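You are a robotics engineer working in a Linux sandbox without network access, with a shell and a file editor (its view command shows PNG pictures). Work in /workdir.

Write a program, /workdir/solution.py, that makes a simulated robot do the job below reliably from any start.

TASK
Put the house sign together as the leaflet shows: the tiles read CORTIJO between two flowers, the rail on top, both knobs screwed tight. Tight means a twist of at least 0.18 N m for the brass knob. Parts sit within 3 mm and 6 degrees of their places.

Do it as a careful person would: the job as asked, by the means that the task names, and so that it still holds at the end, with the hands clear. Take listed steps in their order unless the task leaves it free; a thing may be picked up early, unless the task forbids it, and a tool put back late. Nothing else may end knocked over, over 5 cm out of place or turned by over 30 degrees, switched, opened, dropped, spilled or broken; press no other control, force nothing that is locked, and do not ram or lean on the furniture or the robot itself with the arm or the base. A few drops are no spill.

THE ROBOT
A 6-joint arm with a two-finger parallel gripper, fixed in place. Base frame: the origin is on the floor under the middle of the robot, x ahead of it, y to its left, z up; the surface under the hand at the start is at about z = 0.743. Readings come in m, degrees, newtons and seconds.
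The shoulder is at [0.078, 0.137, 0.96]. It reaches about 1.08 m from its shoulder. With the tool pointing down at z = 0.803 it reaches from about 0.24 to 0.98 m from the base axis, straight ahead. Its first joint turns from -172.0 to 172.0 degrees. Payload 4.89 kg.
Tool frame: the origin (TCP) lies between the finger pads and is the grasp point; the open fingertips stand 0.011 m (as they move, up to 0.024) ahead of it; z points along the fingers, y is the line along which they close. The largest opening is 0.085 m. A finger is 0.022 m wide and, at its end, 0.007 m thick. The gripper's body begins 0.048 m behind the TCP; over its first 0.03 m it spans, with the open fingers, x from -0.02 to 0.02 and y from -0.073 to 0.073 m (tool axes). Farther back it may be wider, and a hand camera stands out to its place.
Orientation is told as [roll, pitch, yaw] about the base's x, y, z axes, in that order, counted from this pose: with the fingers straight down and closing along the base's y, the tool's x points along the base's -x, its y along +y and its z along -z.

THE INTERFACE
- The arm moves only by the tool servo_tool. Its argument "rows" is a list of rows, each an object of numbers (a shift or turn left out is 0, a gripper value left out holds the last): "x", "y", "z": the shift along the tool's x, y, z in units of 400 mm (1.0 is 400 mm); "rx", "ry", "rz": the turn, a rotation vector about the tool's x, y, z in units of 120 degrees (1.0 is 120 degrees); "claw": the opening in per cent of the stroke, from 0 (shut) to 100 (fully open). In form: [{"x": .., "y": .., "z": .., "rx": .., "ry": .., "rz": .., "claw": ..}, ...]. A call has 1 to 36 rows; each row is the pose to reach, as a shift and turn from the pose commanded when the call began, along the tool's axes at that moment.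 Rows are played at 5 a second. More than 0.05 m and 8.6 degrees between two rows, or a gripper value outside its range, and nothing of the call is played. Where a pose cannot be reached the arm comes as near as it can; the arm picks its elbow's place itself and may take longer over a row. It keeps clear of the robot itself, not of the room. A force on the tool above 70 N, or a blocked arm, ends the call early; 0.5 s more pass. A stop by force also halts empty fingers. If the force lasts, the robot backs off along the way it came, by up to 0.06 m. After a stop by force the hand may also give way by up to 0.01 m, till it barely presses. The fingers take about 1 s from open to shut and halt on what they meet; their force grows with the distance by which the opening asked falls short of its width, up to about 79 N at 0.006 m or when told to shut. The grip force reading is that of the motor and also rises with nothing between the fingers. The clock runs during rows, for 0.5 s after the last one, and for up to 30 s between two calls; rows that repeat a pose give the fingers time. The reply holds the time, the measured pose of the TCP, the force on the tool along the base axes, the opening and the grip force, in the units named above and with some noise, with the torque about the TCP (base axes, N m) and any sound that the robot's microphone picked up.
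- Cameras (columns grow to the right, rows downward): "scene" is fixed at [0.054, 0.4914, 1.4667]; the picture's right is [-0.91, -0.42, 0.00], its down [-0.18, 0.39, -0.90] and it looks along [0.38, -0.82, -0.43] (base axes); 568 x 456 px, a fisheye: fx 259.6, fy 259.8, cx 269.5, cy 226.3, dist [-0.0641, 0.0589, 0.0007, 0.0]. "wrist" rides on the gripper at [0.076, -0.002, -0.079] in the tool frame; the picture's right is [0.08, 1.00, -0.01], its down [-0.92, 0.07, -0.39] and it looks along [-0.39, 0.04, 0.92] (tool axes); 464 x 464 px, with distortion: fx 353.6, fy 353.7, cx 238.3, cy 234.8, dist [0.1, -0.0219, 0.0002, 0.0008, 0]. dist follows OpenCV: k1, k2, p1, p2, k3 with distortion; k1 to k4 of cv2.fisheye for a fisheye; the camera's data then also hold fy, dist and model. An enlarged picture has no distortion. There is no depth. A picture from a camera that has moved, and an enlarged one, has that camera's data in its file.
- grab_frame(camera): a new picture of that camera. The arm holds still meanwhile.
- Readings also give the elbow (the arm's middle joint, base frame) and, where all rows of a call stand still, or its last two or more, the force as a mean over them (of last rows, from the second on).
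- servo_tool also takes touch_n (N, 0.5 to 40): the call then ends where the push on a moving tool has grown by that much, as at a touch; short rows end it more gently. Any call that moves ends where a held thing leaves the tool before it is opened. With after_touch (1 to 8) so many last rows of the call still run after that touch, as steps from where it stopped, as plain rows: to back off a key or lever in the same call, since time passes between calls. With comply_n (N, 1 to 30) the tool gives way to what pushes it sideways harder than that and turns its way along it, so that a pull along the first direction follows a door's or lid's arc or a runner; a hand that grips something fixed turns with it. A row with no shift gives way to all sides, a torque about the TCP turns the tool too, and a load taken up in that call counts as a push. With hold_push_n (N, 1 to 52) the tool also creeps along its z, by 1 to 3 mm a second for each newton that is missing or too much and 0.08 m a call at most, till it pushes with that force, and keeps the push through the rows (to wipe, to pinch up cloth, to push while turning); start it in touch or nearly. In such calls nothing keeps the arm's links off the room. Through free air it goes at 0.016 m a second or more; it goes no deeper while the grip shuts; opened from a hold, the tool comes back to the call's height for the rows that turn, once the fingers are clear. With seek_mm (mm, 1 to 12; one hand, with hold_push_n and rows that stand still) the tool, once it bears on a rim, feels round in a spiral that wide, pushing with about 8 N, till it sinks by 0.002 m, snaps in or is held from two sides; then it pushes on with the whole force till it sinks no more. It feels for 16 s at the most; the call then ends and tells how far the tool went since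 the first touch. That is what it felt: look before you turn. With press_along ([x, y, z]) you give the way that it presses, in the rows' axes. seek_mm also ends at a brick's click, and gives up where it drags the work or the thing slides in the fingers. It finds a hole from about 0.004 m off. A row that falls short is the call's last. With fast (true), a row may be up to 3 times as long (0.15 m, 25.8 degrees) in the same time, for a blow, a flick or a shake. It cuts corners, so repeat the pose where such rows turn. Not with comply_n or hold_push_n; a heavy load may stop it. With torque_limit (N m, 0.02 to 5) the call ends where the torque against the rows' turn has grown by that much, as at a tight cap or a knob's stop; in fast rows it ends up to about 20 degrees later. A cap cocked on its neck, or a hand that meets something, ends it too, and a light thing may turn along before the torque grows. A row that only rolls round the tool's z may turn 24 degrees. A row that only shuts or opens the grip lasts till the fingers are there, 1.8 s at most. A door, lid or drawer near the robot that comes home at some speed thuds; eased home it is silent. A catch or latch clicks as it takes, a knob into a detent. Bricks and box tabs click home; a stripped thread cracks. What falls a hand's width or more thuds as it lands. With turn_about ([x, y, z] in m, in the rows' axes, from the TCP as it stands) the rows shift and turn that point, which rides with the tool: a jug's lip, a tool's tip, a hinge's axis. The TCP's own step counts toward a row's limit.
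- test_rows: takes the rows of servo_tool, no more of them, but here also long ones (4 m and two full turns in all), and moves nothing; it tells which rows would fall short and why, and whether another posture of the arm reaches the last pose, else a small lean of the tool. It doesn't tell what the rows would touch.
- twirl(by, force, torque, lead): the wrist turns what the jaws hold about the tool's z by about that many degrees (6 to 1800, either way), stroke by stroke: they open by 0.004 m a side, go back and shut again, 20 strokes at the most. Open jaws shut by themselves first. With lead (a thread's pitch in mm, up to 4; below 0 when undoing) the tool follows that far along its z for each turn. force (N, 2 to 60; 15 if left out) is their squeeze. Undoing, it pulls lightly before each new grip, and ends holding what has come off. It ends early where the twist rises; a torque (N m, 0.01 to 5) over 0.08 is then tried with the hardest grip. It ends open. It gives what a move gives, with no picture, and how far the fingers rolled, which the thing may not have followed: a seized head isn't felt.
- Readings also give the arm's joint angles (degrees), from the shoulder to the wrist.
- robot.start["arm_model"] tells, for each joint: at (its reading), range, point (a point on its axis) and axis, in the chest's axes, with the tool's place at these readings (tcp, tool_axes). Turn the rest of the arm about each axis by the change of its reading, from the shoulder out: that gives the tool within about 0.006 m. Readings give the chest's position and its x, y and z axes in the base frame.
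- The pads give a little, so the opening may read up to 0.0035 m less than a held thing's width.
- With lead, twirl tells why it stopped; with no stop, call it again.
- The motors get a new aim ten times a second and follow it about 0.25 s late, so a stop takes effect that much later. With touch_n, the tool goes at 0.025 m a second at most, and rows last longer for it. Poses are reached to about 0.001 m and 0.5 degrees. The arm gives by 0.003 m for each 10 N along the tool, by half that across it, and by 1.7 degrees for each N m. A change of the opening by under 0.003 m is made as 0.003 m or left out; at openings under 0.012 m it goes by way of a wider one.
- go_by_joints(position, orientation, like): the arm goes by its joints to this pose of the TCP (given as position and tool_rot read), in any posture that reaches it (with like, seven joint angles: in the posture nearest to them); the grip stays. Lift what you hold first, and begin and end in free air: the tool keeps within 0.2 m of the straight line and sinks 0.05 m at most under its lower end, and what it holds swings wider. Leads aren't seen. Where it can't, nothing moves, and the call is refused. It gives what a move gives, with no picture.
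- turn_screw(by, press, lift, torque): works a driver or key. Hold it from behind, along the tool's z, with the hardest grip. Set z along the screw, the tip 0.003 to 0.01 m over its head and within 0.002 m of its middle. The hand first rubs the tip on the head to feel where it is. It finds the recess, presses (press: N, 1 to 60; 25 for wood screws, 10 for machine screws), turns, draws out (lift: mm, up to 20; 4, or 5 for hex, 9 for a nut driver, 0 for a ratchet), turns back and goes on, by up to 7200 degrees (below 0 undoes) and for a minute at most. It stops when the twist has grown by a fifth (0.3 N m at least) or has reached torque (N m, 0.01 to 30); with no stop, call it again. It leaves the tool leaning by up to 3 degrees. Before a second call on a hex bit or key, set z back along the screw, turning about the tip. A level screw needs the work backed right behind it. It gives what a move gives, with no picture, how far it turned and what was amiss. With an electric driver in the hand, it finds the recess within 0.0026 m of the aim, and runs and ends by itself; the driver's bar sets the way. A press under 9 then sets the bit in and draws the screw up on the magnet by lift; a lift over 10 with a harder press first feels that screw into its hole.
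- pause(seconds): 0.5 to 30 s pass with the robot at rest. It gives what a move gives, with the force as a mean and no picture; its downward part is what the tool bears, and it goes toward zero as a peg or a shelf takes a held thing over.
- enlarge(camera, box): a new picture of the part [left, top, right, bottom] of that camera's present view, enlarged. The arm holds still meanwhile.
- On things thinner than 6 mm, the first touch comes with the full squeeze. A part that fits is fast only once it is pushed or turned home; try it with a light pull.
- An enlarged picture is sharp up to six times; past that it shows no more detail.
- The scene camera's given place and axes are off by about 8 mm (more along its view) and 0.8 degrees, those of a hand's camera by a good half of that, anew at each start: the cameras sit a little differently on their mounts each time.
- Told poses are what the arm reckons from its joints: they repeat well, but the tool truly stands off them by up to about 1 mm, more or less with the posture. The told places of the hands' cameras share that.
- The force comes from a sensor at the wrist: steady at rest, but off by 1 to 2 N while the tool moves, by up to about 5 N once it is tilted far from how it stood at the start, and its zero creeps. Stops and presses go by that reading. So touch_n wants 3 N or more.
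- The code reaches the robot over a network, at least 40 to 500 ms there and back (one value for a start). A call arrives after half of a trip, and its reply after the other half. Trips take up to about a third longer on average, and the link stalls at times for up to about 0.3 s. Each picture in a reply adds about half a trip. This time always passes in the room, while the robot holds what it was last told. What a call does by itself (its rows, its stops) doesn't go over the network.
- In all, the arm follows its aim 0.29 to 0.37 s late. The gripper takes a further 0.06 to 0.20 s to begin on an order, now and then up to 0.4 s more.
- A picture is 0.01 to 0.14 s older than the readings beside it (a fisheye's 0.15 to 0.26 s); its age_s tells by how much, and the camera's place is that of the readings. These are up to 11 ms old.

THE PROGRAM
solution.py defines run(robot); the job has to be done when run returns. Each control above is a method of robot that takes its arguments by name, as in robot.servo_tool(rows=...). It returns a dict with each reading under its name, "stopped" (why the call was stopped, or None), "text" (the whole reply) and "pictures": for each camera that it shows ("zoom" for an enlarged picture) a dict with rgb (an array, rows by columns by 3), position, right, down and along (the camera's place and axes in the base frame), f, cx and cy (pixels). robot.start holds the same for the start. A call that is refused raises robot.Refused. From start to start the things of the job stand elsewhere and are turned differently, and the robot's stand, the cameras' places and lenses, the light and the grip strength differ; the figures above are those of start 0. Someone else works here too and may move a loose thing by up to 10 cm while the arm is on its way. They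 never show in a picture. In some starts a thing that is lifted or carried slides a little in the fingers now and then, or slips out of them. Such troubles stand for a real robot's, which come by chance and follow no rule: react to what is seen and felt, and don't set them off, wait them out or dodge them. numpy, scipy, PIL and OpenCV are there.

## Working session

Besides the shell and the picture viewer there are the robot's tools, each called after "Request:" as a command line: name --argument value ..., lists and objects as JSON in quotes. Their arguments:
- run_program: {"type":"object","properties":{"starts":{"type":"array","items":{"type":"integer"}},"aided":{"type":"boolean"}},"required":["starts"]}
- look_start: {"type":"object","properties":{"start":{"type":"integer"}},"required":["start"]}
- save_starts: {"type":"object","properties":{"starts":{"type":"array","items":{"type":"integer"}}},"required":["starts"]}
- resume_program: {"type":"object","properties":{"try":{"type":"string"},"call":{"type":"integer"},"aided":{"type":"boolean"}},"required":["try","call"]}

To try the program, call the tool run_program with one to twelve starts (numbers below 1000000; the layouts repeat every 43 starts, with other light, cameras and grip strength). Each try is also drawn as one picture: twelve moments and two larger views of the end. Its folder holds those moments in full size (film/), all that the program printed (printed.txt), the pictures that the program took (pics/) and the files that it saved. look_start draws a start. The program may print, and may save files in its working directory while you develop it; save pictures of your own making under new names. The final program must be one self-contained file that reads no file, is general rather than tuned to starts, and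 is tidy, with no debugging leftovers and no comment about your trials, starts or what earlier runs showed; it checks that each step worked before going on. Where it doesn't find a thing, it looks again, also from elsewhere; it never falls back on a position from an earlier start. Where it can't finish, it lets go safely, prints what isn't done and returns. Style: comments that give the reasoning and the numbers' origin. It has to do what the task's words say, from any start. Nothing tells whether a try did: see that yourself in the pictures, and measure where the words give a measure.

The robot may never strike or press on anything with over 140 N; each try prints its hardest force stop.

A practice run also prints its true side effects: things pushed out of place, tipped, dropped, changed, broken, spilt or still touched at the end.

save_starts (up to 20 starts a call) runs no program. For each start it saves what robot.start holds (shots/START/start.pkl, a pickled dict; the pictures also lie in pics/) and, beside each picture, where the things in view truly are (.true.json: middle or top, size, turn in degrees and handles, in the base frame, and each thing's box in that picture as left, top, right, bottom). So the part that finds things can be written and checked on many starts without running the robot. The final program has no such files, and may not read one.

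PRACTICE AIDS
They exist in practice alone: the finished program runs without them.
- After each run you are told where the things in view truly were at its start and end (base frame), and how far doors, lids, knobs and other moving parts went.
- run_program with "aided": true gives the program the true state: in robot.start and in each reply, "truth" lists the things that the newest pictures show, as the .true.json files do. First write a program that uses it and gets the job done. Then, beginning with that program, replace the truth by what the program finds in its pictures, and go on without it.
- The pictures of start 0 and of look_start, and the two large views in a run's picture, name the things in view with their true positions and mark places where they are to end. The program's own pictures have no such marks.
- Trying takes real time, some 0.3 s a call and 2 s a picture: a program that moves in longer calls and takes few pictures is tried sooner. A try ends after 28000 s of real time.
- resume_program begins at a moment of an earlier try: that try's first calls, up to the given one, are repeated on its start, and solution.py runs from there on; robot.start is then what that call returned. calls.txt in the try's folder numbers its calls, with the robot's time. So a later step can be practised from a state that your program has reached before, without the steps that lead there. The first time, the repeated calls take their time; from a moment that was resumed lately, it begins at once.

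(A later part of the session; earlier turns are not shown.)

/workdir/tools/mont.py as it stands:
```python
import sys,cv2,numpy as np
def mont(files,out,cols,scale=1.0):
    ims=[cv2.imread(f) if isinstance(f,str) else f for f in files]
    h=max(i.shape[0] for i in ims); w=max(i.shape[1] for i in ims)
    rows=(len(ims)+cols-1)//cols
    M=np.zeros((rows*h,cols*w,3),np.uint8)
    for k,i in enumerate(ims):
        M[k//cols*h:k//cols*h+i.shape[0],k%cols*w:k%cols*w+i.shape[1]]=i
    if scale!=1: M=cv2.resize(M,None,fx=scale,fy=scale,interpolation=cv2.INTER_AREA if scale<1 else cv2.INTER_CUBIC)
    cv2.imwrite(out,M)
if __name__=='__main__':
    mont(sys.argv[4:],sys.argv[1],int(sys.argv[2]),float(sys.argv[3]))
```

Request:
run_program --starts '[184555,4478,4412,4541,4420,4374,4372,4446,4393,4360,4513]'

```text
start 184555: the program ran to its end; ended at 1040 s after 459 calls; force stops 0; side effects: none; picture: runs/059_start184555/film.png
truly, at the start (base frame, m): iron sign frame middle [0.839, 0.259, 0.784], turned -88.0 degrees; letter c tile middle [0.595, 0.069, 0.775], turned 63.0 degrees; letter o tile middle [0.574, 0.027, 0.775], turned 63.0 degrees; letter t tile middle [0.637, 0.153, 0.775], turned 63.0 degrees; letter i tile middle [0.583, 0.385, 0.775], turned -106.0 degrees; letter j tile middle [0.609, 0.473, 0.775], turned -106.0 degrees; letter o tile middle [0.571, 0.342, 0.775], turned -106.0 degrees; flower tile middle [0.616, 0.111, 0.775], turned -117.0 degrees; top rail middle [0.731, 0.553, 0.744], turned -101.0 degrees; brass knob middle [0.726, -0.02, 0.754], turned -84.0 degrees; brass knob middle [0.764, -0.068, 0.754], turned -66.0 degrees; kitchen light switch middle [0.463, -0.341, 1.178], turned to 10.0 degrees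 (shut -10.0, open 10.0); pantry light switch middle [0.333, -0.333, 1.178], turned to 10.0 degrees (shut -10.0, open 10.0)
truly, at the end (base frame, m): iron sign frame middle [0.839, 0.259, 0.784], turned -88.0 degrees; flower tile middle [0.833, 0.398, 0.781], turned -88.0 degrees; letter c tile middle [0.835, 0.363, 0.781], turned -88.0 degrees; letter o tile middle [0.843, 0.154, 0.781], turned -88.0 degrees; letter r tile middle [0.838, 0.293, 0.781], turned -88.0 degrees; letter t tile middle [0.839, 0.259, 0.781], turned -88.0 degrees; letter i tile middle [0.84, 0.223, 0.781], turned -88.0 degrees; letter j tile middle [0.842, 0.189, 0.781], turned -88.0 degrees; letter o tile middle [0.836, 0.328, 0.781], turned -88.0 degrees; flower tile middle [0.845, 0.119, 0.781], turned -88.0 degrees; top rail middle [0.839, 0.259, 0.811], turned -88.0 degrees; brass knob middle [0.832, 0.425, 0.835], turned -35.0 degrees; brass knob middle [0.846, 0.092, 0.835], turned -61.0 degrees; short tile holder middle [0.606, 0.089, 0.746], turned -117.0 degrees; long tile holder middle [0.596, 0.429, 0.746], turned -106.0 degrees
truly, parts that move: kitchen light switch turns from -10 (shut) to 10 (open) degrees: 10 at the start, 10 to 10 on the way, 10 at the end; pantry light switch turns from -10 (shut) to 10 (open) degrees: 10 at the start, 10 to 10 on the way, 10 at the end
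The knobs are tightened to 0.35 and 0.31 N m.
The sign is put together.

start 4478: the program ran to its end; ended at 1240 s after 517 calls; force stops 0; side effects: none; picture: runs/059_start4478/film.png
truly, at the start (base frame, m): iron sign frame middle [0.475, 0.682, 0.782], turned 128.0 degrees; flower tile middle [0.584, 0.296, 0.772], turned 122.0 degrees; letter c tile middle [0.204, 0.67, 0.772], turned 134.0 degrees; letter o tile middle [0.305, 0.559, 0.772], turned -48.0 degrees; letter r tile middle [0.336, 0.525, 0.772], turned 135.0 degrees; letter t tile middle [0.215, 0.625, 0.772], turned -48.0 degrees; letter i tile middle [0.626, 0.258, 0.772], turned 116.0 degrees; letter j tile middle [0.549, 0.371, 0.772], turned 117.0 degrees; letter o tile middle [0.588, 0.337, 0.772], turned 117.0 degrees; flower tile middle [0.274, 0.593, 0.772], turned -48.0 degrees; top rail middle [0.322, 0.67, 0.742], turned -32.0 degrees; brass knob middle [0.749, 0.401, 0.752], turned -37.0 degrees; brass knob middle [0.776, 0.346, 0.752], turned -22.0 degrees; short tile holder middle [0.597, 0.317, 0.743], turned -64.0 degrees
truly, at the end (base frame, m): iron sign frame middle [0.475, 0.682, 0.782], turned 128.0 degrees; flower tile middle [0.56, 0.572, 0.779], turned 128.0 degrees; letter c tile middle [0.539, 0.599, 0.779], turned 128.0 degrees; letter o tile middle [0.518, 0.627, 0.779], turned 128.0 degrees; letter r tile middle [0.497, 0.654, 0.779], turned 128.0 degrees; letter t tile middle [0.474, 0.682, 0.779], turned 128.0 degrees; letter i tile middle [0.453, 0.71, 0.779], turned 128.0 degrees; letter j tile middle [0.432, 0.738, 0.779], turned 128.0 degrees; letter o tile middle [0.41, 0.765, 0.779], turned 128.0 degrees; flower tile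 middle [0.389, 0.793, 0.779], turned 128.0 degrees; top rail middle [0.475, 0.681, 0.809], turned -52.0 degrees; brass knob middle [0.578, 0.549, 0.833], turned -119.0 degrees; brass knob middle [0.372, 0.815, 0.833], turned 64.0 degrees; long tile holder middle [0.274, 0.592, 0.743], turned -48.0 degrees; short tile holder middle [0.597, 0.317, 0.743], turned -64.0 degrees
Trouble with starting the right knob: the knob's thread hasn't taken.
The knobs are tightened to 0.33 and 0.30 N m.
The sign is put together.

start 4412: the program ran to its end; ended at 1144 s after 535 calls; force stops 0; side effects: none; picture: runs/059_start4412/film.png
truly, at the start (base frame, m): iron sign frame middle [0.442, 0.738, 0.785], turned -51.0 degrees; flower tile middle [0.369, 0.543, 0.777], turned 152.0 degrees; letter c tile middle [0.137, 0.609, 0.776], turned 152.0 degrees; letter o tile middle [0.097, 0.63, 0.776], turned 152.0 degrees; letter r tile middle [0.452, 0.5, 0.777], turned -27.0 degrees; letter t tile middle [0.058, 0.651, 0.776], turned 152.0 degrees; letter i tile middle [0.176, 0.587, 0.776], turned 151.0 degrees; letter j tile middle [0.491, 0.48, 0.777], turned -27.0 degrees; letter o tile middle [0.215, 0.566, 0.776], turned 152.0 degrees; flower tile middle [0.409, 0.5, 0.777], turned 154.0 degrees; top rail middle [0.144, 0.921, 0.746], turned -63.0 degrees; brass knob middle [0.502, 0.543, 0.757], turned -84.0 degrees; brass knob middle [0.604, 0.44, 0.757], turned -30.0 degrees; short tile holder middle [0.433, 0.51, 0.749], turned -27.0 degrees
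truly, at the end (base frame, m): iron sign frame middle [0.436, 0.73, 0.785], turned -49.0 degrees; flower tile middle [0.347, 0.833, 0.782], turned -49.0 degrees; letter c tile middle [0.37, 0.807, 0.782], turned -49.0 degrees; letter o tile middle [0.504, 0.654, 0.782], turned -49.0 degrees; letter r tile middle [0.414, 0.756, 0.782], turned -49.0 degrees; letter t tile middle [0.436, 0.731, 0.782], turned -49.0 degrees; letter i tile middle [0.459, 0.705, 0.783], turned -49.0 degrees; letter j tile middle [0.481, 0.679, 0.782], turned -49.0 degrees; letter o tile middle [0.392, 0.781, 0.782], turned -49.0 degrees; flower tile middle [0.526, 0.628, 0.782], turned -49.0 degrees; top rail middle [0.437, 0.731, 0.812], turned -49.0 degrees; brass knob middle [0.329, 0.853, 0.835], turned 108.0 degrees; brass knob middle [0.544, 0.608, 0.835], turned 24.0 degrees; short tile holder middle [0.433, 0.51, 0.749], turned -27.0 degrees; long tile holder middle [0.137, 0.609, 0.748], turned -28.0 degrees
Trouble with starting the left knob: the fingers shut to 0.0 mm at the knob.
The knobs are tightened to 0.32 and 0.32 N m.
The sign is put together.

start 4541: the program ran to its end; ended at 1207 s after 524 calls; force stops 0; side effects: none; picture: runs/059_start4541/film.png
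truly, at the start (base frame, m): iron sign frame middle [0.442, 0.738, 0.785], turned -51.0 degrees; flower tile middle [0.369, 0.543, 0.777], turned 152.0 degrees; letter c tile middle [0.137, 0.609, 0.776], turned 152.0 degrees; letter o tile middle [0.097, 0.63, 0.776], turned 152.0 degrees; letter r tile middle [0.452, 0.5, 0.777], turned -27.0 degrees; letter t tile middle [0.058, 0.651, 0.776], turned 152.0 degrees; letter i tile middle [0.176, 0.587, 0.776], turned 151.0 degrees; letter j tile middle [0.491, 0.48, 0.777], turned -27.0 degrees; letter o tile middle [0.215, 0.566, 0.776], turned 152.0 degrees; flower tile middle [0.409, 0.5, 0.777], turned 154.0 degrees; top rail middle [0.144, 0.921, 0.746], turned -63.0 degrees; brass knob middle [0.502, 0.543, 0.757], turned -84.0 degrees; brass knob middle [0.604, 0.44, 0.757], turned -30.0 degrees; short tile holder middle [0.433, 0.51, 0.749], turned -27.0 degrees
truly, at the end (base frame, m): iron sign frame middle [0.437, 0.734, 0.785], turned -49.0 degrees; flower tile middle [0.347, 0.837, 0.782], turned -49.0 degrees; letter c tile middle [0.37, 0.811, 0.783], turned -49.0 degrees; letter o tile middle [0.504, 0.658, 0.782], turned -49.0 degrees; letter r tile middle [0.414, 0.76, 0.782], turned -49.0 degrees; letter t tile middle [0.437, 0.734, 0.782], turned -49.0 degrees; letter i tile middle [0.46, 0.709, 0.782], turned -49.0 degrees; letter j tile middle [0.482, 0.683, 0.782], turned -49.0 degrees; letter o tile middle [0.392, 0.785, 0.782], turned -49.0 degrees; flower tile middle [0.527, 0.632, 0.782], turned -49.0 degrees; top rail middle [0.437, 0.735, 0.812], turned -49.0 degrees; brass knob middle [0.329, 0.857, 0.835], turned 134.0 degrees; brass knob middle [0.545, 0.612, 0.835], turned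 118.0 degrees; short tile holder middle [0.433, 0.51, 0.749], turned -27.0 degrees; long tile holder middle [0.137, 0.609, 0.748], turned -28.0 degrees
The knobs are tightened to 0.31 and 0.32 N m.
The sign is put together.

start 4420: the program ran to its end; ended at 1224 s after 513 calls; force stops 0; side effects: none; picture: runs/059_start4420/film.png
truly, at the start (base frame, m): iron sign frame middle [0.807, 0.373, 0.783], turned 89.0 degrees; flower tile middle [0.533, 0.598, 0.774], turned -79.0 degrees; letter c tile middle [0.608, 0.175, 0.774], turned 89.0 degrees; letter o tile middle [0.52, 0.519, 0.774], turned 97.0 degrees; letter r tile middle [0.611, 0.258, 0.774], turned 88.0 degrees; letter t tile middle [0.501, 0.666, 0.774], turned 97.0 degrees; letter i tile middle [0.613, 0.299, 0.774], turned -92.0 degrees; letter j tile middle [0.629, 0.203, 0.774], turned -87.0 degrees; letter o tile middle [0.514, 0.564, 0.774], turned -86.0 degrees; flower tile middle [0.526, 0.474, 0.774], turned 97.0 degrees; top rail middle [0.675, 0.702, 0.744], turned -85.0 degrees; brass knob middle [0.89, 0.114, 0.754], turned -66.0 degrees; brass knob middle [0.805, 0.079, 0.754], turned -88.0 degrees; short tile holder middle [0.61, 0.237, 0.745], turned -92.0 degrees
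truly, at the end (base frame, m): iron sign frame middle [0.8, 0.373, 0.783], turned 97.0 degrees; flower tile middle [0.784, 0.51, 0.78], turned 97.0 degrees; letter c tile middle [0.812, 0.271, 0.78], turned 97.0 degrees; letter o tile middle [0.808, 0.305, 0.78], turned 97.0 degrees; letter r tile middle [0.804, 0.34, 0.78], turned 97.0 degrees; letter t tile middle [0.8, 0.373, 0.78], turned 97.0 degrees; letter i tile middle [0.796, 0.407, 0.78], turned 97.0 degrees; letter j tile middle [0.792, 0.441, 0.78], turned 97.0 degrees; letter o tile middle [0.788, 0.475, 0.78], turned 97.0 degrees; flower tile middle [0.816, 0.237, 0.78], turned 97.0 degrees; top rail middle [0.8, 0.374, 0.81], turned -83.0 degrees; brass knob middle [0.819, 0.209, 0.834], turned -180.0 degrees; brass knob middle [0.781, 0.537, 0.834], turned -165.0 degrees; short tile holder middle [0.611, 0.237, 0.745], turned -92.0 degrees; long tile holder middle [0.514, 0.564, 0.746], turned -83.0 degrees
The knobs are tightened to 0.35 and 0.37 N m.
The sign is put together.

start 4374: the program ran to its end; ended at 1169 s after 532 calls; force stops 0; side effects: none; picture: runs/059_start4374/film.png
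truly, at the start (base frame, m): iron sign frame middle [0.741, 0.309, 0.789], turned 166.0 degrees; flower tile middle [0.734, 0.152, 0.78], turned 90.0 degrees; letter c tile middle [0.705, 0.537, 0.78], turned 67.0 degrees; letter o tile middle [0.688, 0.496, 0.78], turned -113.0 degrees; letter r tile middle [0.71, 0.201, 0.78], turned -91.0 degrees; letter t tile middle [0.734, 0.06, 0.78], turned -88.0 degrees; letter i tile middle [0.671, 0.456, 0.78], turned 65.0 degrees; letter j tile middle [0.74, 0.618, 0.78], turned 64.0 degrees; letter o tile middle [0.734, 0.106, 0.78], turned 92.0 degrees; flower tile middle [0.723, 0.577, 0.78], turned -113.0 degrees; top rail middle [0.851, 0.527, 0.75], turned -93.0 degrees; brass knob middle [0.828, 0.075, 0.756], turned -13.0 degrees; brass knob middle [0.936, -0.078, 0.756], turned 20.0 degrees
truly, at the end (base frame, m): iron sign frame middle [0.741, 0.309, 0.789], turned 166.0 degrees; flower tile middle [0.872, 0.277, 0.786], turned 166.0 degrees; letter c tile middle [0.84, 0.285, 0.786], turned 166.0 degrees; letter o tile middle [0.643, 0.333, 0.786], turned 166.0 degrees; letter r tile middle [0.774, 0.301, 0.786], turned 166.0 degrees; letter t tile middle [0.741, 0.309, 0.786], turned 166.0 degrees; letter i tile middle [0.709, 0.317, 0.786], turned 166.0 degrees; letter j tile middle [0.676, 0.324, 0.786], turned 166.0 degrees; letter o tile middle [0.807, 0.293, 0.786], turned 166.0 degrees; flower tile middle [0.61, 0.34, 0.786], turned 166.0 degrees; top rail middle [0.741, 0.309, 0.815], turned -14.0 degrees; brass knob middle [0.898, 0.27, 0.838], turned 16.0 degrees; brass knob middle [0.585, 0.347, 0.838], turned 54.0 degrees; short tile holder middle [0.734, 0.129, 0.752], turned -90.0 degrees
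The knobs are tightened to 0.30 and 0.30 N m.
The sign is put together.

start 4372: the program ran to its end; ended at 1213 s after 543 calls; force stops 0; side effects: none; picture: runs/059_start4372/film.png
truly, at the start (base frame, m): iron sign frame middle [0.909, 0.01, 0.772], turned -90.0 degrees; flower tile middle [0.715, 0.202, 0.764], turned -111.0 degrees; letter c tile middle [0.714, -0.249, 0.764], turned 69.0 degrees; letter o tile middle [0.699, -0.29, 0.764], turned 69.0 degrees; letter r tile middle [0.669, 0.089, 0.764], turned 69.0 degrees; letter t tile middle [0.729, -0.208, 0.764], turned 69.0 degrees; letter i tile middle [0.684, 0.127, 0.764], turned 69.0 degrees; letter j tile middle [0.744, -0.167, 0.764], turned 70.0 degrees; letter o tile middle [0.7, 0.165, 0.764], turned 68.0 degrees; flower tile middle [0.71, 0.245, 0.764], turned -109.0 degrees; top rail middle [0.802, 0.159, 0.737], turned -100.0 degrees; brass knob middle [0.891, -0.275, 0.746], turned -40.0 degrees; brass knob middle [0.816, -0.338, 0.742], turned 139.0 degrees; short tile holder middle [0.722, -0.229, 0.738], turned -110.0 degrees
truly, at the end (base frame, m): iron sign frame middle [0.909, 0.01, 0.772], turned -90.0 degrees; flower tile middle [0.909, 0.135, 0.77], turned -90.0 degrees; letter c tile middle [0.909, 0.104, 0.77], turned -90.0 degrees; letter o tile middle [0.91, -0.083, 0.77], turned -90.0 degrees; letter r tile middle [0.909, 0.042, 0.77], turned -90.0 degrees; letter t tile middle [0.909, 0.011, 0.77], turned -90.0 degrees; letter i tile middle [0.91, -0.02, 0.77], turned -90.0 degrees; letter j tile middle [0.909, -0.051, 0.77], turned -90.0 degrees; letter o tile middle [0.909, 0.073, 0.77], turned -90.0 degrees; flower tile middle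 [0.91, -0.113, 0.77], turned -90.0 degrees; top rail middle [0.909, 0.011, 0.796], turned -90.0 degrees; brass knob middle [0.909, 0.16, 0.818], turned -21.0 degrees; brass knob middle [0.91, -0.139, 0.818], turned 172.0 degrees; long tile holder middle [0.7, 0.165, 0.738], turned -112.0 degrees; short tile holder middle [0.722, -0.229, 0.738], turned -110.0 degrees
Trouble with starting the right knob: the fingers shut to 0.0 mm at the knob.
The knobs are tightened to 0.30 and 0.36 N m.
The sign is put together.

start 4446: the program ran to its end; ended at 1059 s after 437 calls; force stops 0; side effects: none; picture: runs/059_start4446/film.png
truly, at the start (base frame, m): iron sign frame middle [0.911, -0.107, 0.786], turned 68.0 degrees; flower tile middle [0.494, -0.415, 0.777], turned -139.0 degrees; letter c tile middle [0.535, -0.404, 0.777], turned -138.0 degrees; letter o tile middle [0.678, 0.007, 0.777], turned 79.0 degrees; letter r tile middle [0.567, -0.377, 0.777], turned -139.0 degrees; letter t tile middle [0.67, -0.037, 0.777], turned 79.0 degrees; letter i tile middle [0.598, -0.35, 0.777], turned -139.0 degrees; letter j tile middle [0.627, -0.152, 0.777], turned 78.0 degrees; letter o tile middle [0.662, -0.08, 0.777], turned 79.0 degrees; flower tile middle [0.654, -0.123, 0.777], turned 78.0 degrees; top rail middle [0.823, 0.027, 0.748], turned -96.0 degrees; brass knob middle [0.758, -0.335, 0.758], turned -93.0 degrees; brass knob middle [0.79, -0.466, 0.754], turned -86.0 degrees; short tile holder middle [0.551, -0.391, 0.749], turned -139.0 degrees
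truly, at the end (base frame, m): iron sign frame middle [0.904, -0.104, 0.786], turned 72.0 degrees; flower tile middle [0.494, -0.415, 0.777], turned -139.0 degrees; letter c tile middle [0.872, -0.199, 0.783], turned 72.0 degrees; letter o tile middle [0.936, -0.008, 0.783], turned 72.0 degrees; letter r tile middle [0.893, -0.136, 0.783], turned 72.0 degrees; letter t tile middle [0.903, -0.104, 0.783], turned 72.0 degrees; letter i tile middle [0.915, -0.072, 0.783], turned 72.0 degrees; letter j tile middle [0.925, -0.04, 0.783], turned 72.0 degrees; letter o tile middle [0.883, -0.168, 0.783], turned 72.0 degrees; flower tile middle [0.862, -0.231, 0.783], turned 72.0 degrees; top rail middle [0.823, 0.027, 0.748], turned -96.0 degrees; brass knob middle [0.758, -0.335, 0.758], turned -93.0 degrees; brass knob middle [0.79, -0.466, 0.754], turned -86.0 degrees; long tile holder middle [0.662, -0.08, 0.749], turned -101.0 degrees; short tile holder middle [0.551, -0.39, 0.749], turned -139.0 degrees
Trouble with tile 8 (O): the O isn't seen in its place.
Trouble with tile 8 (O): the O isn't seen in its place.
Trouble with tile 8 (O): the O isn't seen in its place.
Trouble with tile 8 (O): the O isn't seen in its place.
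Trouble with tile 8 (O): the O isn't seen in its place.
Not done: tile 8 (O), tile 9 (flower), the rail, starting the left knob, starting the right knob, tightening the knobs, the last check of the tiles.

start 4393: the program ran to its end; ended at 1118 s after 504 calls; force stops 0; side effects: none; picture: runs/059_start4393/film.png
truly, at the start (base frame, m): iron sign frame middle [0.915, -0.008, 0.788], turned -92.0 degrees; flower tile middle [0.682, 0.157, 0.779], turned -93.0 degrees; letter c tile middle [0.587, -0.09, 0.778], turned -123.0 degrees; letter o tile middle [0.636, -0.015, 0.778], turned -123.0 degrees; letter r tile middle [0.688, 0.304, 0.779], turned -92.0 degrees; letter t tile middle [0.68, 0.111, 0.779], turned 88.0 degrees; letter i tile middle [0.612, -0.052, 0.778], turned 54.0 degrees; letter j tile middle [0.562, -0.128, 0.778], turned 57.0 degrees; letter o tile middle [0.684, 0.202, 0.779], turned 88.0 degrees; flower tile middle [0.686, 0.248, 0.779], turned -92.0 degrees; top rail middle [0.821, 0.396, 0.748], turned -76.0 degrees; brass knob middle [0.682, -0.102, 0.754], turned -71.0 degrees; brass knob middle [0.822, -0.329, 0.759], turned -105.0 degrees; long tile holder middle [0.684, 0.202, 0.75], turned -92.0 degrees; short tile holder middle [0.599, -0.071, 0.749], turned -123.0 degrees
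truly, at the end (base frame, m): iron sign frame middle [0.915, -0.007, 0.788], turned -92.0 degrees; flower tile middle [0.922, 0.131, 0.785], turned -92.0 degrees; letter c tile middle [0.92, 0.096, 0.785], turned -92.0 degrees; letter o tile middle [0.911, -0.111, 0.785], turned -92.0 degrees; letter r tile middle [0.917, 0.027, 0.785], turned -92.0 degrees; letter t tile middle [0.916, -0.007, 0.785], turned -92.0 degrees; letter i tile middle [0.914, -0.042, 0.785], turned -92.0 degrees; letter j tile middle [0.913, -0.076, 0.785], turned -92.0 degrees; letter o tile middle [0.919, 0.062, 0.785], turned -92.0 degrees; flower tile middle [0.91, -0.146, 0.785], turned -92.0 degrees; top rail middle [0.916, -0.007, 0.815], turned -92.0 degrees; brass knob middle [0.908, -0.173, 0.839], turned -21.0 degrees; brass knob middle [0.923, 0.159, 0.839], turned 30.0 degrees; short tile holder middle [0.599, -0.071, 0.749], turned -124.0 degrees; long tile holder middle [0.684, 0.202, 0.75], turned -92.0 degrees
truly, parts that move: kitchen light switch turns from -10 (shut) to 10 (open) degrees: 10 at the start, 10 to 10 on the way, 10 at the end
The knobs are tightened to 0.31 and 0.30 N m.
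The sign is put together.

start 4360: the program ran to its end; ended at 1111 s after 513 calls; force stops 0; side effects: none; picture: runs/059_start4360/film.png
truly, at the start (base frame, m): iron sign frame middle [0.911, -0.107, 0.786], turned 68.0 degrees; flower tile middle [0.494, -0.415, 0.777], turned -138.0 degrees; letter c tile middle [0.535, -0.405, 0.777], turned -138.0 degrees; letter o tile middle [0.678, 0.006, 0.777], turned 79.0 degrees; letter r tile middle [0.567, -0.377, 0.777], turned -139.0 degrees; letter t tile middle [0.67, -0.037, 0.777], turned 79.0 degrees; letter i tile middle [0.598, -0.35, 0.777], turned -139.0 degrees; letter j tile middle [0.627, -0.152, 0.777], turned 78.0 degrees; letter o tile middle [0.662, -0.08, 0.777], turned 79.0 degrees; flower tile middle [0.653, -0.124, 0.777], turned 78.0 degrees; top rail middle [0.823, 0.027, 0.748], turned -96.0 degrees; brass knob middle [0.758, -0.335, 0.758], turned -93.0 degrees; long tile holder middle [0.662, -0.08, 0.749], turned -101.0 degrees
truly, at the end (base frame, m): iron sign frame middle [0.903, -0.104, 0.786], turned 71.0 degrees; flower tile middle [0.946, 0.024, 0.783], turned 71.0 degrees; letter c tile middle [0.871, -0.199, 0.783], turned 71.0 degrees; letter o tile middle [0.936, -0.008, 0.783], turned 71.0 degrees; letter r tile middle [0.893, -0.135, 0.783], turned 71.0 degrees; letter t tile middle [0.903, -0.104, 0.783], turned 71.0 degrees; letter i tile middle [0.914, -0.072, 0.783], turned 71.0 degrees; letter j tile middle [0.925, -0.04, 0.783], turned 71.0 degrees; letter o tile middle [0.882, -0.168, 0.783], turned 71.0 degrees; flower tile middle [0.86, -0.231, 0.783], turned 71.0 degrees; top rail middle [0.903, -0.103, 0.813], turned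 -109.0 degrees; brass knob middle [0.852, -0.257, 0.836], turned -128.0 degrees; brass knob middle [0.955, 0.049, 0.836], turned -105.0 degrees; long tile holder middle [0.662, -0.08, 0.749], turned -101.0 degrees; short tile holder middle [0.551, -0.391, 0.749], turned -139.0 degrees
The knobs are tightened to 0.34 and 0.31 N m.
The sign is put together.

start 4513: the program ran to its end; ended at 1303 s after 522 calls; force stops 0; side effects: none; picture: runs/059_start4513/film.png
truly, at the start (base frame, m): iron sign frame middle [0.451, 0.762, 0.788], turned -47.0 degrees; flower tile middle [0.121, 0.677, 0.778], turned 122.0 degrees; letter c tile middle [0.432, 0.42, 0.778], turned -50.0 degrees; letter o tile middle [0.379, 0.484, 0.778], turned -50.0 degrees; letter r tile middle [0.352, 0.516, 0.778], turned -50.0 degrees; letter t tile middle [0.045, 0.796, 0.778], turned 119.0 degrees; letter i tile middle [0.146, 0.637, 0.778], turned 119.0 degrees; letter j tile middle [0.405, 0.452, 0.778], turned -50.0 degrees; letter o tile middle [0.074, 0.704, 0.778], turned 125.0 degrees; flower tile middle [0.071, 0.756, 0.778], turned -58.0 degrees; top rail middle [0.128, 0.961, 0.747], turned -50.0 degrees; brass knob middle [0.31, 0.57, 0.758], turned -86.0 degrees; brass knob middle [0.48, 0.579, 0.753], turned -109.0 degrees; long tile holder middle [0.096, 0.717, 0.748], turned -58.0 degrees
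truly, at the end (base frame, m): iron sign frame middle [0.433, 0.746, 0.788], turned -41.0 degrees; flower tile middle [0.325, 0.84, 0.785], turned -41.0 degrees; letter c tile middle [0.352, 0.816, 0.785], turned -41.0 degrees; letter o tile middle [0.379, 0.793, 0.785], turned -41.0 degrees; letter r tile middle [0.407, 0.769, 0.785], turned -41.0 degrees; letter t tile middle [0.434, 0.746, 0.785], turned -41.0 degrees; letter i tile middle [0.46, 0.722, 0.785], turned -41.0 degrees; letter j tile middle [0.488, 0.698, 0.785], turned -41.0 degrees; letter o tile middle [0.515, 0.675, 0.785], turned -41.0 degrees; flower tile middle [0.542, 0.652, 0.785], turned -41.0 degrees; top rail middle [0.433, 0.746, 0.816], turned -41.0 degrees; brass knob middle [0.303, 0.859, 0.841], turned 61.0 degrees; brass knob middle [0.564, 0.633, 0.841], turned 167.0 degrees; short tile holder middle [0.392, 0.468, 0.748], turned -50.0 degrees; long tile holder middle [0.095, 0.716, 0.748], turned -58.0 degrees
The knobs are tightened to 0.33 and 0.42 N m.
The sign is put together.
```

```bash
cd /workdir && ls runs/059_start4446 && ls runs/059_start4446/pics | tail -60 && tail -70 runs/059_start4446/calls.txt | cut -c1-200; cat tools/calls.py
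```

```text
calls.txt
film
film.png
pics
printed.txt
solution.py
403_zoom.json
403_zoom.png
405_zoom.json
405_zoom.png
407_zoom.json
407_zoom.png
409_zoom.json
409_zoom.png
411_zoom.json
411_zoom.png
414_zoom.json
414_zoom.png
416_zoom.json
416_zoom.png
418_zoom.json
418_zoom.png
420_zoom.json
420_zoom.png
422_zoom.json
422_zoom.png
425_zoom.json
425_zoom.png
427_zoom.json
427_zoom.png
430_zoom.json
430_zoom.png
432_zoom.json
432_zoom.png
434_zoom.json
434_zoom.png
436_zoom.json
436_zoom.png
439_zoom.json
439_zoom.png
446_zoom.json
446_zoom.png
447_zoom.json
447_zoom.png
456_zoom.json
456_zoom.png
458_zoom.json
458_zoom.png
460_zoom.json
460_zoom.png
463_zoom.json
463_zoom.png
465_zoom.json
465_zoom.png
467_zoom.json
467_zoom.png
469_zoom.json
469_zoom.png
473_zoom.json
473_zoom.png
480_zoom.json
480_zoom.png
481_zoom.json
481_zoom.png
489_zoom.json
489_zoom.png
368 864.7 s enlarge
369 866.3 s servo_tool
370 866.4 s enlarge
371 874.0 s servo_tool
372 874.1 s enlarge
373 882.2 s servo_tool
374 883.1 s servo_tool
375 883.1 s enlarge
376 887.9 s servo_tool
377 888.0 s enlarge
378 907.5 s servo_tool
379 907.5 s enlarge
380 912.9 s servo_tool
381 913.0 s enlarge
382 918.1 s servo_tool
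383 918.1 s enlarge
384 923.7 s servo_tool
385 923.7 s enlarge
386 933.7 s servo_tool
387 936.0 s servo_tool
388 936.0 s enlarge
389 937.5 s servo_tool
390 941.4 s servo_tool
391 943.0 s servo_tool
392 944.5 s servo_tool
393 945.9 s servo_tool
394 947.6 s servo_tool
395 947.6 s enlarge
396 947.8 s enlarge
397 951.7 s servo_tool
398 952.6 s servo_tool
399 957.1 s servo_tool
400 958.4 s servo_tool
401 960.6 s servo_tool
402 968.5 s servo_tool
403 972.0 s servo_tool
404 972.0 s enlarge
405 974.2 s servo_tool
406 974.3 s enlarge
407 977.0 s servo_tool
408 977.1 s enlarge
409 985.1 s servo_tool
410 987.1 s servo_tool
411 987.2 s enlarge
412 992.7 s servo_tool
413 992.8 s enlarge
414 997.9 s servo_tool
415 998.0 s enlarge
416 1003.7 s servo_tool
417 1003.8 s enlarge
418 1013.8 s servo_tool
419 1016.2 s servo_tool
420 1016.3 s enlarge
421 1017.2 s servo_tool
422 1021.0 s servo_tool
423 1022.7 s servo_tool
424 1024.1 s servo_tool
425 1025.6 s servo_tool
426 1027.3 s servo_tool
427 1027.3 s enlarge
428 1027.5 s enlarge
429 1031.4 s servo_tool
430 1032.2 s servo_tool
431 1036.5 s servo_tool
432 1038.0 s servo_tool
433 1040.2 s servo_tool
434 1048.1 s servo_tool
435 1051.8 s servo_tool
436 1051.8 s enlarge
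437 1058.6 s servo_tool
"""calls.py run call... : montage of the pictures taken at these calls"""
import cv2,glob,numpy as np,json,sys
sys.path.insert(0,'/workdir/tools')
from mont import mont
run='/workdir/runs/'+sys.argv[1]
fs=sorted(glob.glob(run+'/pics/*_zoom.png'),key=lambda f:int(f.split('/')[-1].split('_')[0]))
calls=[l.split()[0] for l in open(run+'/calls.txt') if 'enlarge' in l]
ims=[]
for c,f in zip(calls,fs):
    if c in sys.argv[2:]:
        im=cv2.imread(f); j=json.load(open(f[:-3]+'json')); print(c,f[-12:],j['position'],j['along']); cv2.putText(im,c,(5,20),0,0.7,(0,255,255),2); ims.append(im)
mont(ims,'/tmp/a.png',min(4,len(ims)))
```

```bash
cd /workdir && sed -n 1568,1800p solution.py
```

```text
        height = POST_TOP if bar.shape is FRAME else 0
        ends = sorted(bar.out(np.array([(-STUD, 0, height), (STUD, 0, height)]) * MM),
                      key=lambda end: norm(end - self.arm.pose.p))
        views = [self.inspect(end, margin=40 * MM) for end in ends]
        others = [other for other in others if other is not bar]
        seen = best_of(fit(bar.moved(bar.pose), views, reaches, freedom, others)
                       for reaches in ((2.5, 1.2), (5, 2.5, 1.2), (15, 8, 4, 2, 1.2)))
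        bar.pose, bar.scale, bar.match = seen.pose, seen.scale, seen.match
        return bar

    def check_frame(self):
        frame = self.bench.frame
        if not self.measure(frame, others=self.bench.things()).seen(0.1):  # iron on iron is faint
            self.lose(frame)
            raise Trouble("the frame isn't where it was")

    def find_frame(self, views, grid):
        bench, old = self.bench, self.last_frame
        scales, stretch = ([old.scale], 0) if old else ((0.92, 0.97, 1.03, 1.09), 0.04)
        for _, pose in dark_bars(views, grid, bench.table + 6 * MM, 0.33, 0.06, 0.04):
            if old and abs(wrap(pose.yaw - old.pose.yaw)) > 90:
                pose = pose.turned(180 * Z)
            guesses = [Thing(FRAME, pose.at_height(bench.table), scale, "frame") for scale in scales]
            frame = best_of(fit(guess, views, (12, 6, 3, 1.5), (15, 15, 0, 0, 0, 5, stretch), bench.assembly(guess))
                            for guess in guesses)
            if frame.seen():
                bench.note_place(frame)
                self.measure(frame, (5, 5, 0, 0, 0, 2, stretch / 4), bench.assembly(frame))
                if not bench.fitted:
                    sides = [self.inspect(frame.out(WALL_TOP * MM * Z), slanting(frame.pose.yaw + side, 28), 0.06)
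                             for side in (-90, 90)]
                    if sum(wall_evidence(frame, view) for view in views + 3 * sides) < 0:
                        frame.pose = frame.pose.turned(180 * Z)
                bench.frame = self.last_frame = frame
                return

    def find_rail(self, views, grid):
        """It lies on the table, or after a fall perhaps with one end or both on the frame."""
        bench, scale = self.bench, self.bench.frame.scale
        for height, slopes in ((RAIL_LIP, [0]), (45, [-14, 14]), (POST_TOP + RAIL_LIP, [0])):
            z = bench.table + height * MM * scale
            for _, pose in dark_bars(views, grid, z + RAIL_THICK * MM, 2 * RAIL_HALF * MM * scale, 0.016, 0.014):
                guesses = [Thing(RAIL, pose.at_height(z) * Pose(R=turn(slope * Y)), scale, "rail") for slope in slopes]
                rail = best_of(fit(guess, views, (12, 6, 3), others=bench.parts()) for guess in guesses)
                fit(rail, views, (12, 6, 3, 1.5), ANYHOW, bench.parts())
                if rail.seen(0.15) and self.vacant(rail) and self.on_wood(rail, views) and self.examine(rail):
                    return

    def guess_tiles(self, views, grid):
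        """Tiles are told by their tops. They count as found only once their faces have been read."""
        scale, foot = self.bench.frame.scale, self.bench.table + 5.5 * MM  # in a holder
        tops = rectangles(views, grid, foot + TILE_HEIGHT * MM * scale, TILE_WIDTH * MM * scale,
                          TILE_THICK * MM * scale, 20)
        guesses = [fit(Thing(TILE, pose.at_height(foot), scale), showing(views, pose.p), (4, 2, 1.2), AT_ANY_HEIGHT)
                   for _, pose in tops]
        return [tile for tile in guesses if tile.seen() and self.vacant(tile)]

    def read_tiles(self, guesses, count, views):
        bench, close, likely = self.bench, [], guesses[:count]
        for tile in 2 * likely + guesses[count:count + 2]:  # a second round profits from the views of the first
            if self.missing_tiles() and self.vacant(tile):
                self.read(tile, views, close, bench.things() + [other for other in likely if not overlaps(tile, other)])
                if self.missing()[tile.name]:
                    self.enter(tile)
                    bench.clutter.append(Thing(HOLDER, tile.pose.at_height(bench.table), tile.scale))

    def read(self, tile, views, close, screens):
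        """Names the tile and turns its pose the right way round. Close views serve its neighbours too."""
        if tile.into(self.arm.base)[1] > 0:
            tile.pose = tile.pose.turned(180 * Z)  # the side towards the robot is the easier to see
        for look in (False, False, True, True):
            if look and read_face(tile, close, screens) is None:
                close.append(self.inspect(tile.out(FACE[::12, ::15]), slanting(tile.pose.yaw + 90, 42), 0.1,
                                          screens=screens))
            fit(tile, showing(views + close, tile.middle), (2, 1.2), AT_ANY_HEIGHT, screens)
            tile.name = read_face(tile, close, screens)
            if tile.name in SIGN:
                return
            tile.pose = tile.pose.turned(180 * Z)

    def find_fallen_tiles(self, views, grid, standing):
        """They lie on a long edge, or flat, perhaps propped up on something. One that
        seems to stand but can't be read may lean, or stand on its head."""
        bench, scale, guesses = self.bench, self.bench.frame.scale, list(standing)
        tile = Thing(WHOLE_TILE, Pose(), scale)
        for roll, rise in ((0, 0), (90, 0), (90, 8), (90, 16), (90, 24)):
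            width, height = np.roll((TILE_THICK, TILE_WIDTH), roll // 90) * MM * scale
            tops = rectangles(views, grid, bench.table + rise * MM + height, TILE_HEIGHT * MM * scale, width, 8)
            guesses += [fit(tile.moved(tile.resting(top.R @ ON_SIDE @ turn(roll * Z), top.p - height * Z)),
                            showing(views, top.p), (6, 3, 1.5), ANYHOW, bench.parts()) for _, top in tops]
        likely = (guess for guess in sorted(guesses, key=lambda guess: -guess.match)
                  if self.missing_tiles() and guess.seen(0.05) and self.vacant(guess) and self.on_wood(guess, views))
        for guess in islice(likely, 3):
            self.examine(guess)

    def find_knobs(self, views, grid, tiles):
        """A knob looks round however it lies. After a fall it may also lie on a holder."""
        bench, scale, tried = self.bench, self.bench.frame.scale, list(tiles)
        for rise, count in ((0, 5), (12 * MM, 2)):
            rounds = circles(views, grid, bench.table + rise + 14 * MM * scale, 13 * MM * scale, 16)
            guesses = (Thing(KNOB, pose.at_height(bench.table + rise), scale, "knob") for _, pose in rounds
                       if all(other.distance(pose.p) > (0.02 if other.shape is TILE else 0) for other in tried))
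            for guess in islice((g for g in guesses if self.vacant(g) and self.on_wood(g, views)), count):
                tried.append(guess)
                if self.examine(guess) and not self.missing()["knob"]:
                    return

    def examine(self, guess):
        """Looks from several sides whether such a part is there, and how it lies. Enters it if so."""
        bench, centre = self.bench, guess.middle
        if guess.shape is RAIL:
            sights = [(guess.out(end * STUD * MM * X), slanting(guess.pose.yaw + side, 30))
                      for end, side in ((-1, -90), (-1, 90), (1, 90), (1, -90))]
        else:
            sights = [(centre, slanting(self.arm.bearing(centre) + yaw, 25))
                      for yaw in ((-45, 45) if guess.shape is KNOB else (-135, -45, 45, 135))]
        views = [self.inspect(point, line, 45 * MM, screens=bench.things()) for point, line in sights]
        part = settle(guess, views, bench.table, bench.parts())
        if part.shape in (TILE, WHOLE_TILE):
            part = self.named(part, views, guess)
        found = part.seen() and self.missing()[part.name] and self.vacant(part)
        if found:
            self.enter(part)
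        return found

    def named(self, found, views, guess):
        """The tile turned so that it reads. If its face doesn't show, a tile that has hardly moved keeps its name.
        Any other passes for a missing one that doesn't stand, so that it is moved and read before it is fitted."""
        ways = []
        for flip in (0 * X, 180 * Z, 180 * X, 180 * Y):
            tile = found.moved(found.pose.turned(found.pose.R @ flip, found.middle))
            tile.shape = TILE if tile.stands else WHOLE_TILE
            tile.name, tile.match = read_face(tile, views, self.bench.parts()), found.match
            if tile.name in SIGN:
                return tile
            ways.append(tile)
        for tile in ways:
            unmoved = tile.pose.angle_to(guess.pose) < 15 and norm(tile.pose.p - guess.pose.p) < 8 * MM
            if unmoved and guess.name in SIGN and tile.name is None:
                tile.name = guess.name
                return tile
        tile = max((way for way in ways if not way.stands), key=lambda way: (way.name is None) + way.pose.R[2, 2] / 3)
        tile.name = self.missing_tiles()[0] if tile.seen(-0.07) else None
        return tile


# ---------------------------------------------------------------- picking and placing

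class Hand:
    """Takes things, carries them and sets them down, looking and feeling at each stage."""

    def __init__(self, scout):
        self.scout, self.bench, self.arm, self.lens = scout, scout.bench, scout.arm, scout.lens
        self.grasp, self.origin = None, None  # of what it holds

    def pick(self, thing, grasp):
        arm, bench = self.arm, self.bench
        bench.travel(bench.raised(thing.pose * grasp.tool), min(STROKE, grasp.opening + 0.02))
        # A last look, with the hand turned as it will grip. The middle of a long part tells only how far aside it is.
        long = thing.shape in (FRAME, RAIL)
        view = self.lens.look() if long else self.lens.look(thing.corners(), 15 * MM)
        along, spin = (0, 0) if long else (5, 0 if thing.shape is KNOB and thing.stands else 5)
        fit(thing, [view], (4, 2, 1.2), (along, 5, 0, 0, 0, spin, 0), bench.parts(), turn(thing.pose.yaw * Z))
        if not thing.seen(0.1):
            self.scout.lose(thing)
            raise Trouble(f"the {thing.name} isn't where it was")
        tool = thing.pose * grasp.tool
        clear, above = way_up(tool, grasp.lift)
        bench.go(above, step=0.02, opening=grasp.opening)
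        arrived = arm.move(clear, tool, step=5 * MM, touch_n=6) or norm(arm.pose.p - tool.p) < 2 * MM
        if not arrived:
            tips = arm.pose.out([(0, side * (arm.opening / 2 + 4 * MM), tip_reach(arm.opening)) for side in (-1, 1)])
            bench.clutter += [Thing(BUMP, Pose(tip, pad_axes(tool.R[:, 1])), 1.0) for tip in tips]
        if not arrived or not -3.5 * MM < arm.grip(0) - grasp.width < 2.5 * MM:  # the pads give by up to 3.5 mm
            felt = f"the fingers shut to {arm.opening / MM:.1f} mm" if arrived else "the hand was stopped"
            arm.grip(grasp.opening)
            arm.move(*way_up(arm.pose, grasp.lift), step=0.01)
            self.scout.lose(thing)
            raise Trouble(f"{felt} at the {thing.name}")
        # The hand may have stopped a little off; across the fingers the grip takes that up.
        hold = grasp.hold.shifted(arm.pose.into(tool.p) * (1, 0, 1))
        bench.strike(thing)
        bench.held, self.grasp, self.origin = thing.moved(hold), grasp, thing.pose
        bench.go(arm.pose.shifted(15 * MM * Z), step=5 * MM)
        bench.go(arm.pose.at_height(above.p[2]), step=0.015)

    def tool_for(self, goal):
        return goal * self.bench.held.pose.inverse()

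    def carry(self, goal):
        """Brings the thing high over the goal and sees how it sits in the fingers now."""
        arm, bench = self.arm, self.bench
        bench.travel(bench.raised(self.tool_for(goal)))
        if arm.opening < self.grasp.width - 3.5 * MM:
            raise Trouble(f"the {bench.held.name} has left the fingers")
        held, long, axes = bench.in_hand()[0], bench.held.shape is RAIL, pad_axes(arm.pose.R[:, 1])
        held.shape = WHOLE_TILE if held.shape is TILE else held.shape
        view = self.lens.look(held.corners(), 15 * MM)
        still = fit(held, [view], (1.5, 1), (0, 1, 0, 0, 0, 1 if long else 0, 0), axes=axes)
        # Things slide down. A tile shows too few edges to tell its tilt as well, and the rail's ends are out of sight.
        slid = best_of(fit(still.moved(still.pose.shifted(-sink * MM * axes[:, 2])), [view], (2, 1),
                           (0, 0, 3, 0, 0, 0, 0), axes=axes) for sink in range(-4, 21, 4))
        fit(slid, [view], (1.5, 1), (0, 0, 3, 0, 5, 0, 0) if long else (2, 0, 3, 0, 0, 0, 0), axes=axes)
        has_slid = slid.match > still.match + 0.15 and norm(slid.pose.p - still.pose.p) > 2 * MM
        bench.held.pose = arm.pose.inverse() * (slid if has_slid else still).pose

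    def lower(self, goal, entry, touch):
        """Straight down from entry above the goal until it touches. Returns how far short of the goal that is."""
        arm, tool = self.arm, self.tool_for(goal)
        # Even the way to the entry is felt: a part that has tilted in the fingers may land on its neighbour.
        self.bench.go(tool.shifted((entry + 5 * MM) * Z), step=5 * MM, touch_n=8)
        self.bench.go(tool.shifted(entry * Z))  # a short last move is the most exact
        arm.move(arm.pose.at_height(tool.p[2] - 4 * MM), step=2 * MM, touch_n=touch)
        return arm.pose.p[2] - tool.p[2]

    def insert(self, goal, entry, slack, touch, shifts):
        """Lowers the thing at each shift (x and y in mm, yaw) in turn, until it gets within slack of the goal."""
        for x, y, yaw in shifts:
            short = self.lower(goal * upright((x * MM, y * MM, 0), yaw), entry, touch)
            if short < -3.5 * MM:
                raise Trouble(f"the {self.bench.held.name} has met nothing")
            if short < slack:
                return
            self.bench.go(self.arm.pose.at_height(self.tool_for(goal).p[2] + entry), step=5 * MM)
        raise Trouble(f"the {self.bench.held.name} doesn't go down into its place")

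    def release(self, goal):
        """Lets go and rises. Returns the thing, entered as standing at the goal."""
        arm, bench = self.arm, self.bench
        thing, bench.held = bench.held.moved(goal), None
        if thing.shape is FRAME:
            bench.frame = thing
        else:
```

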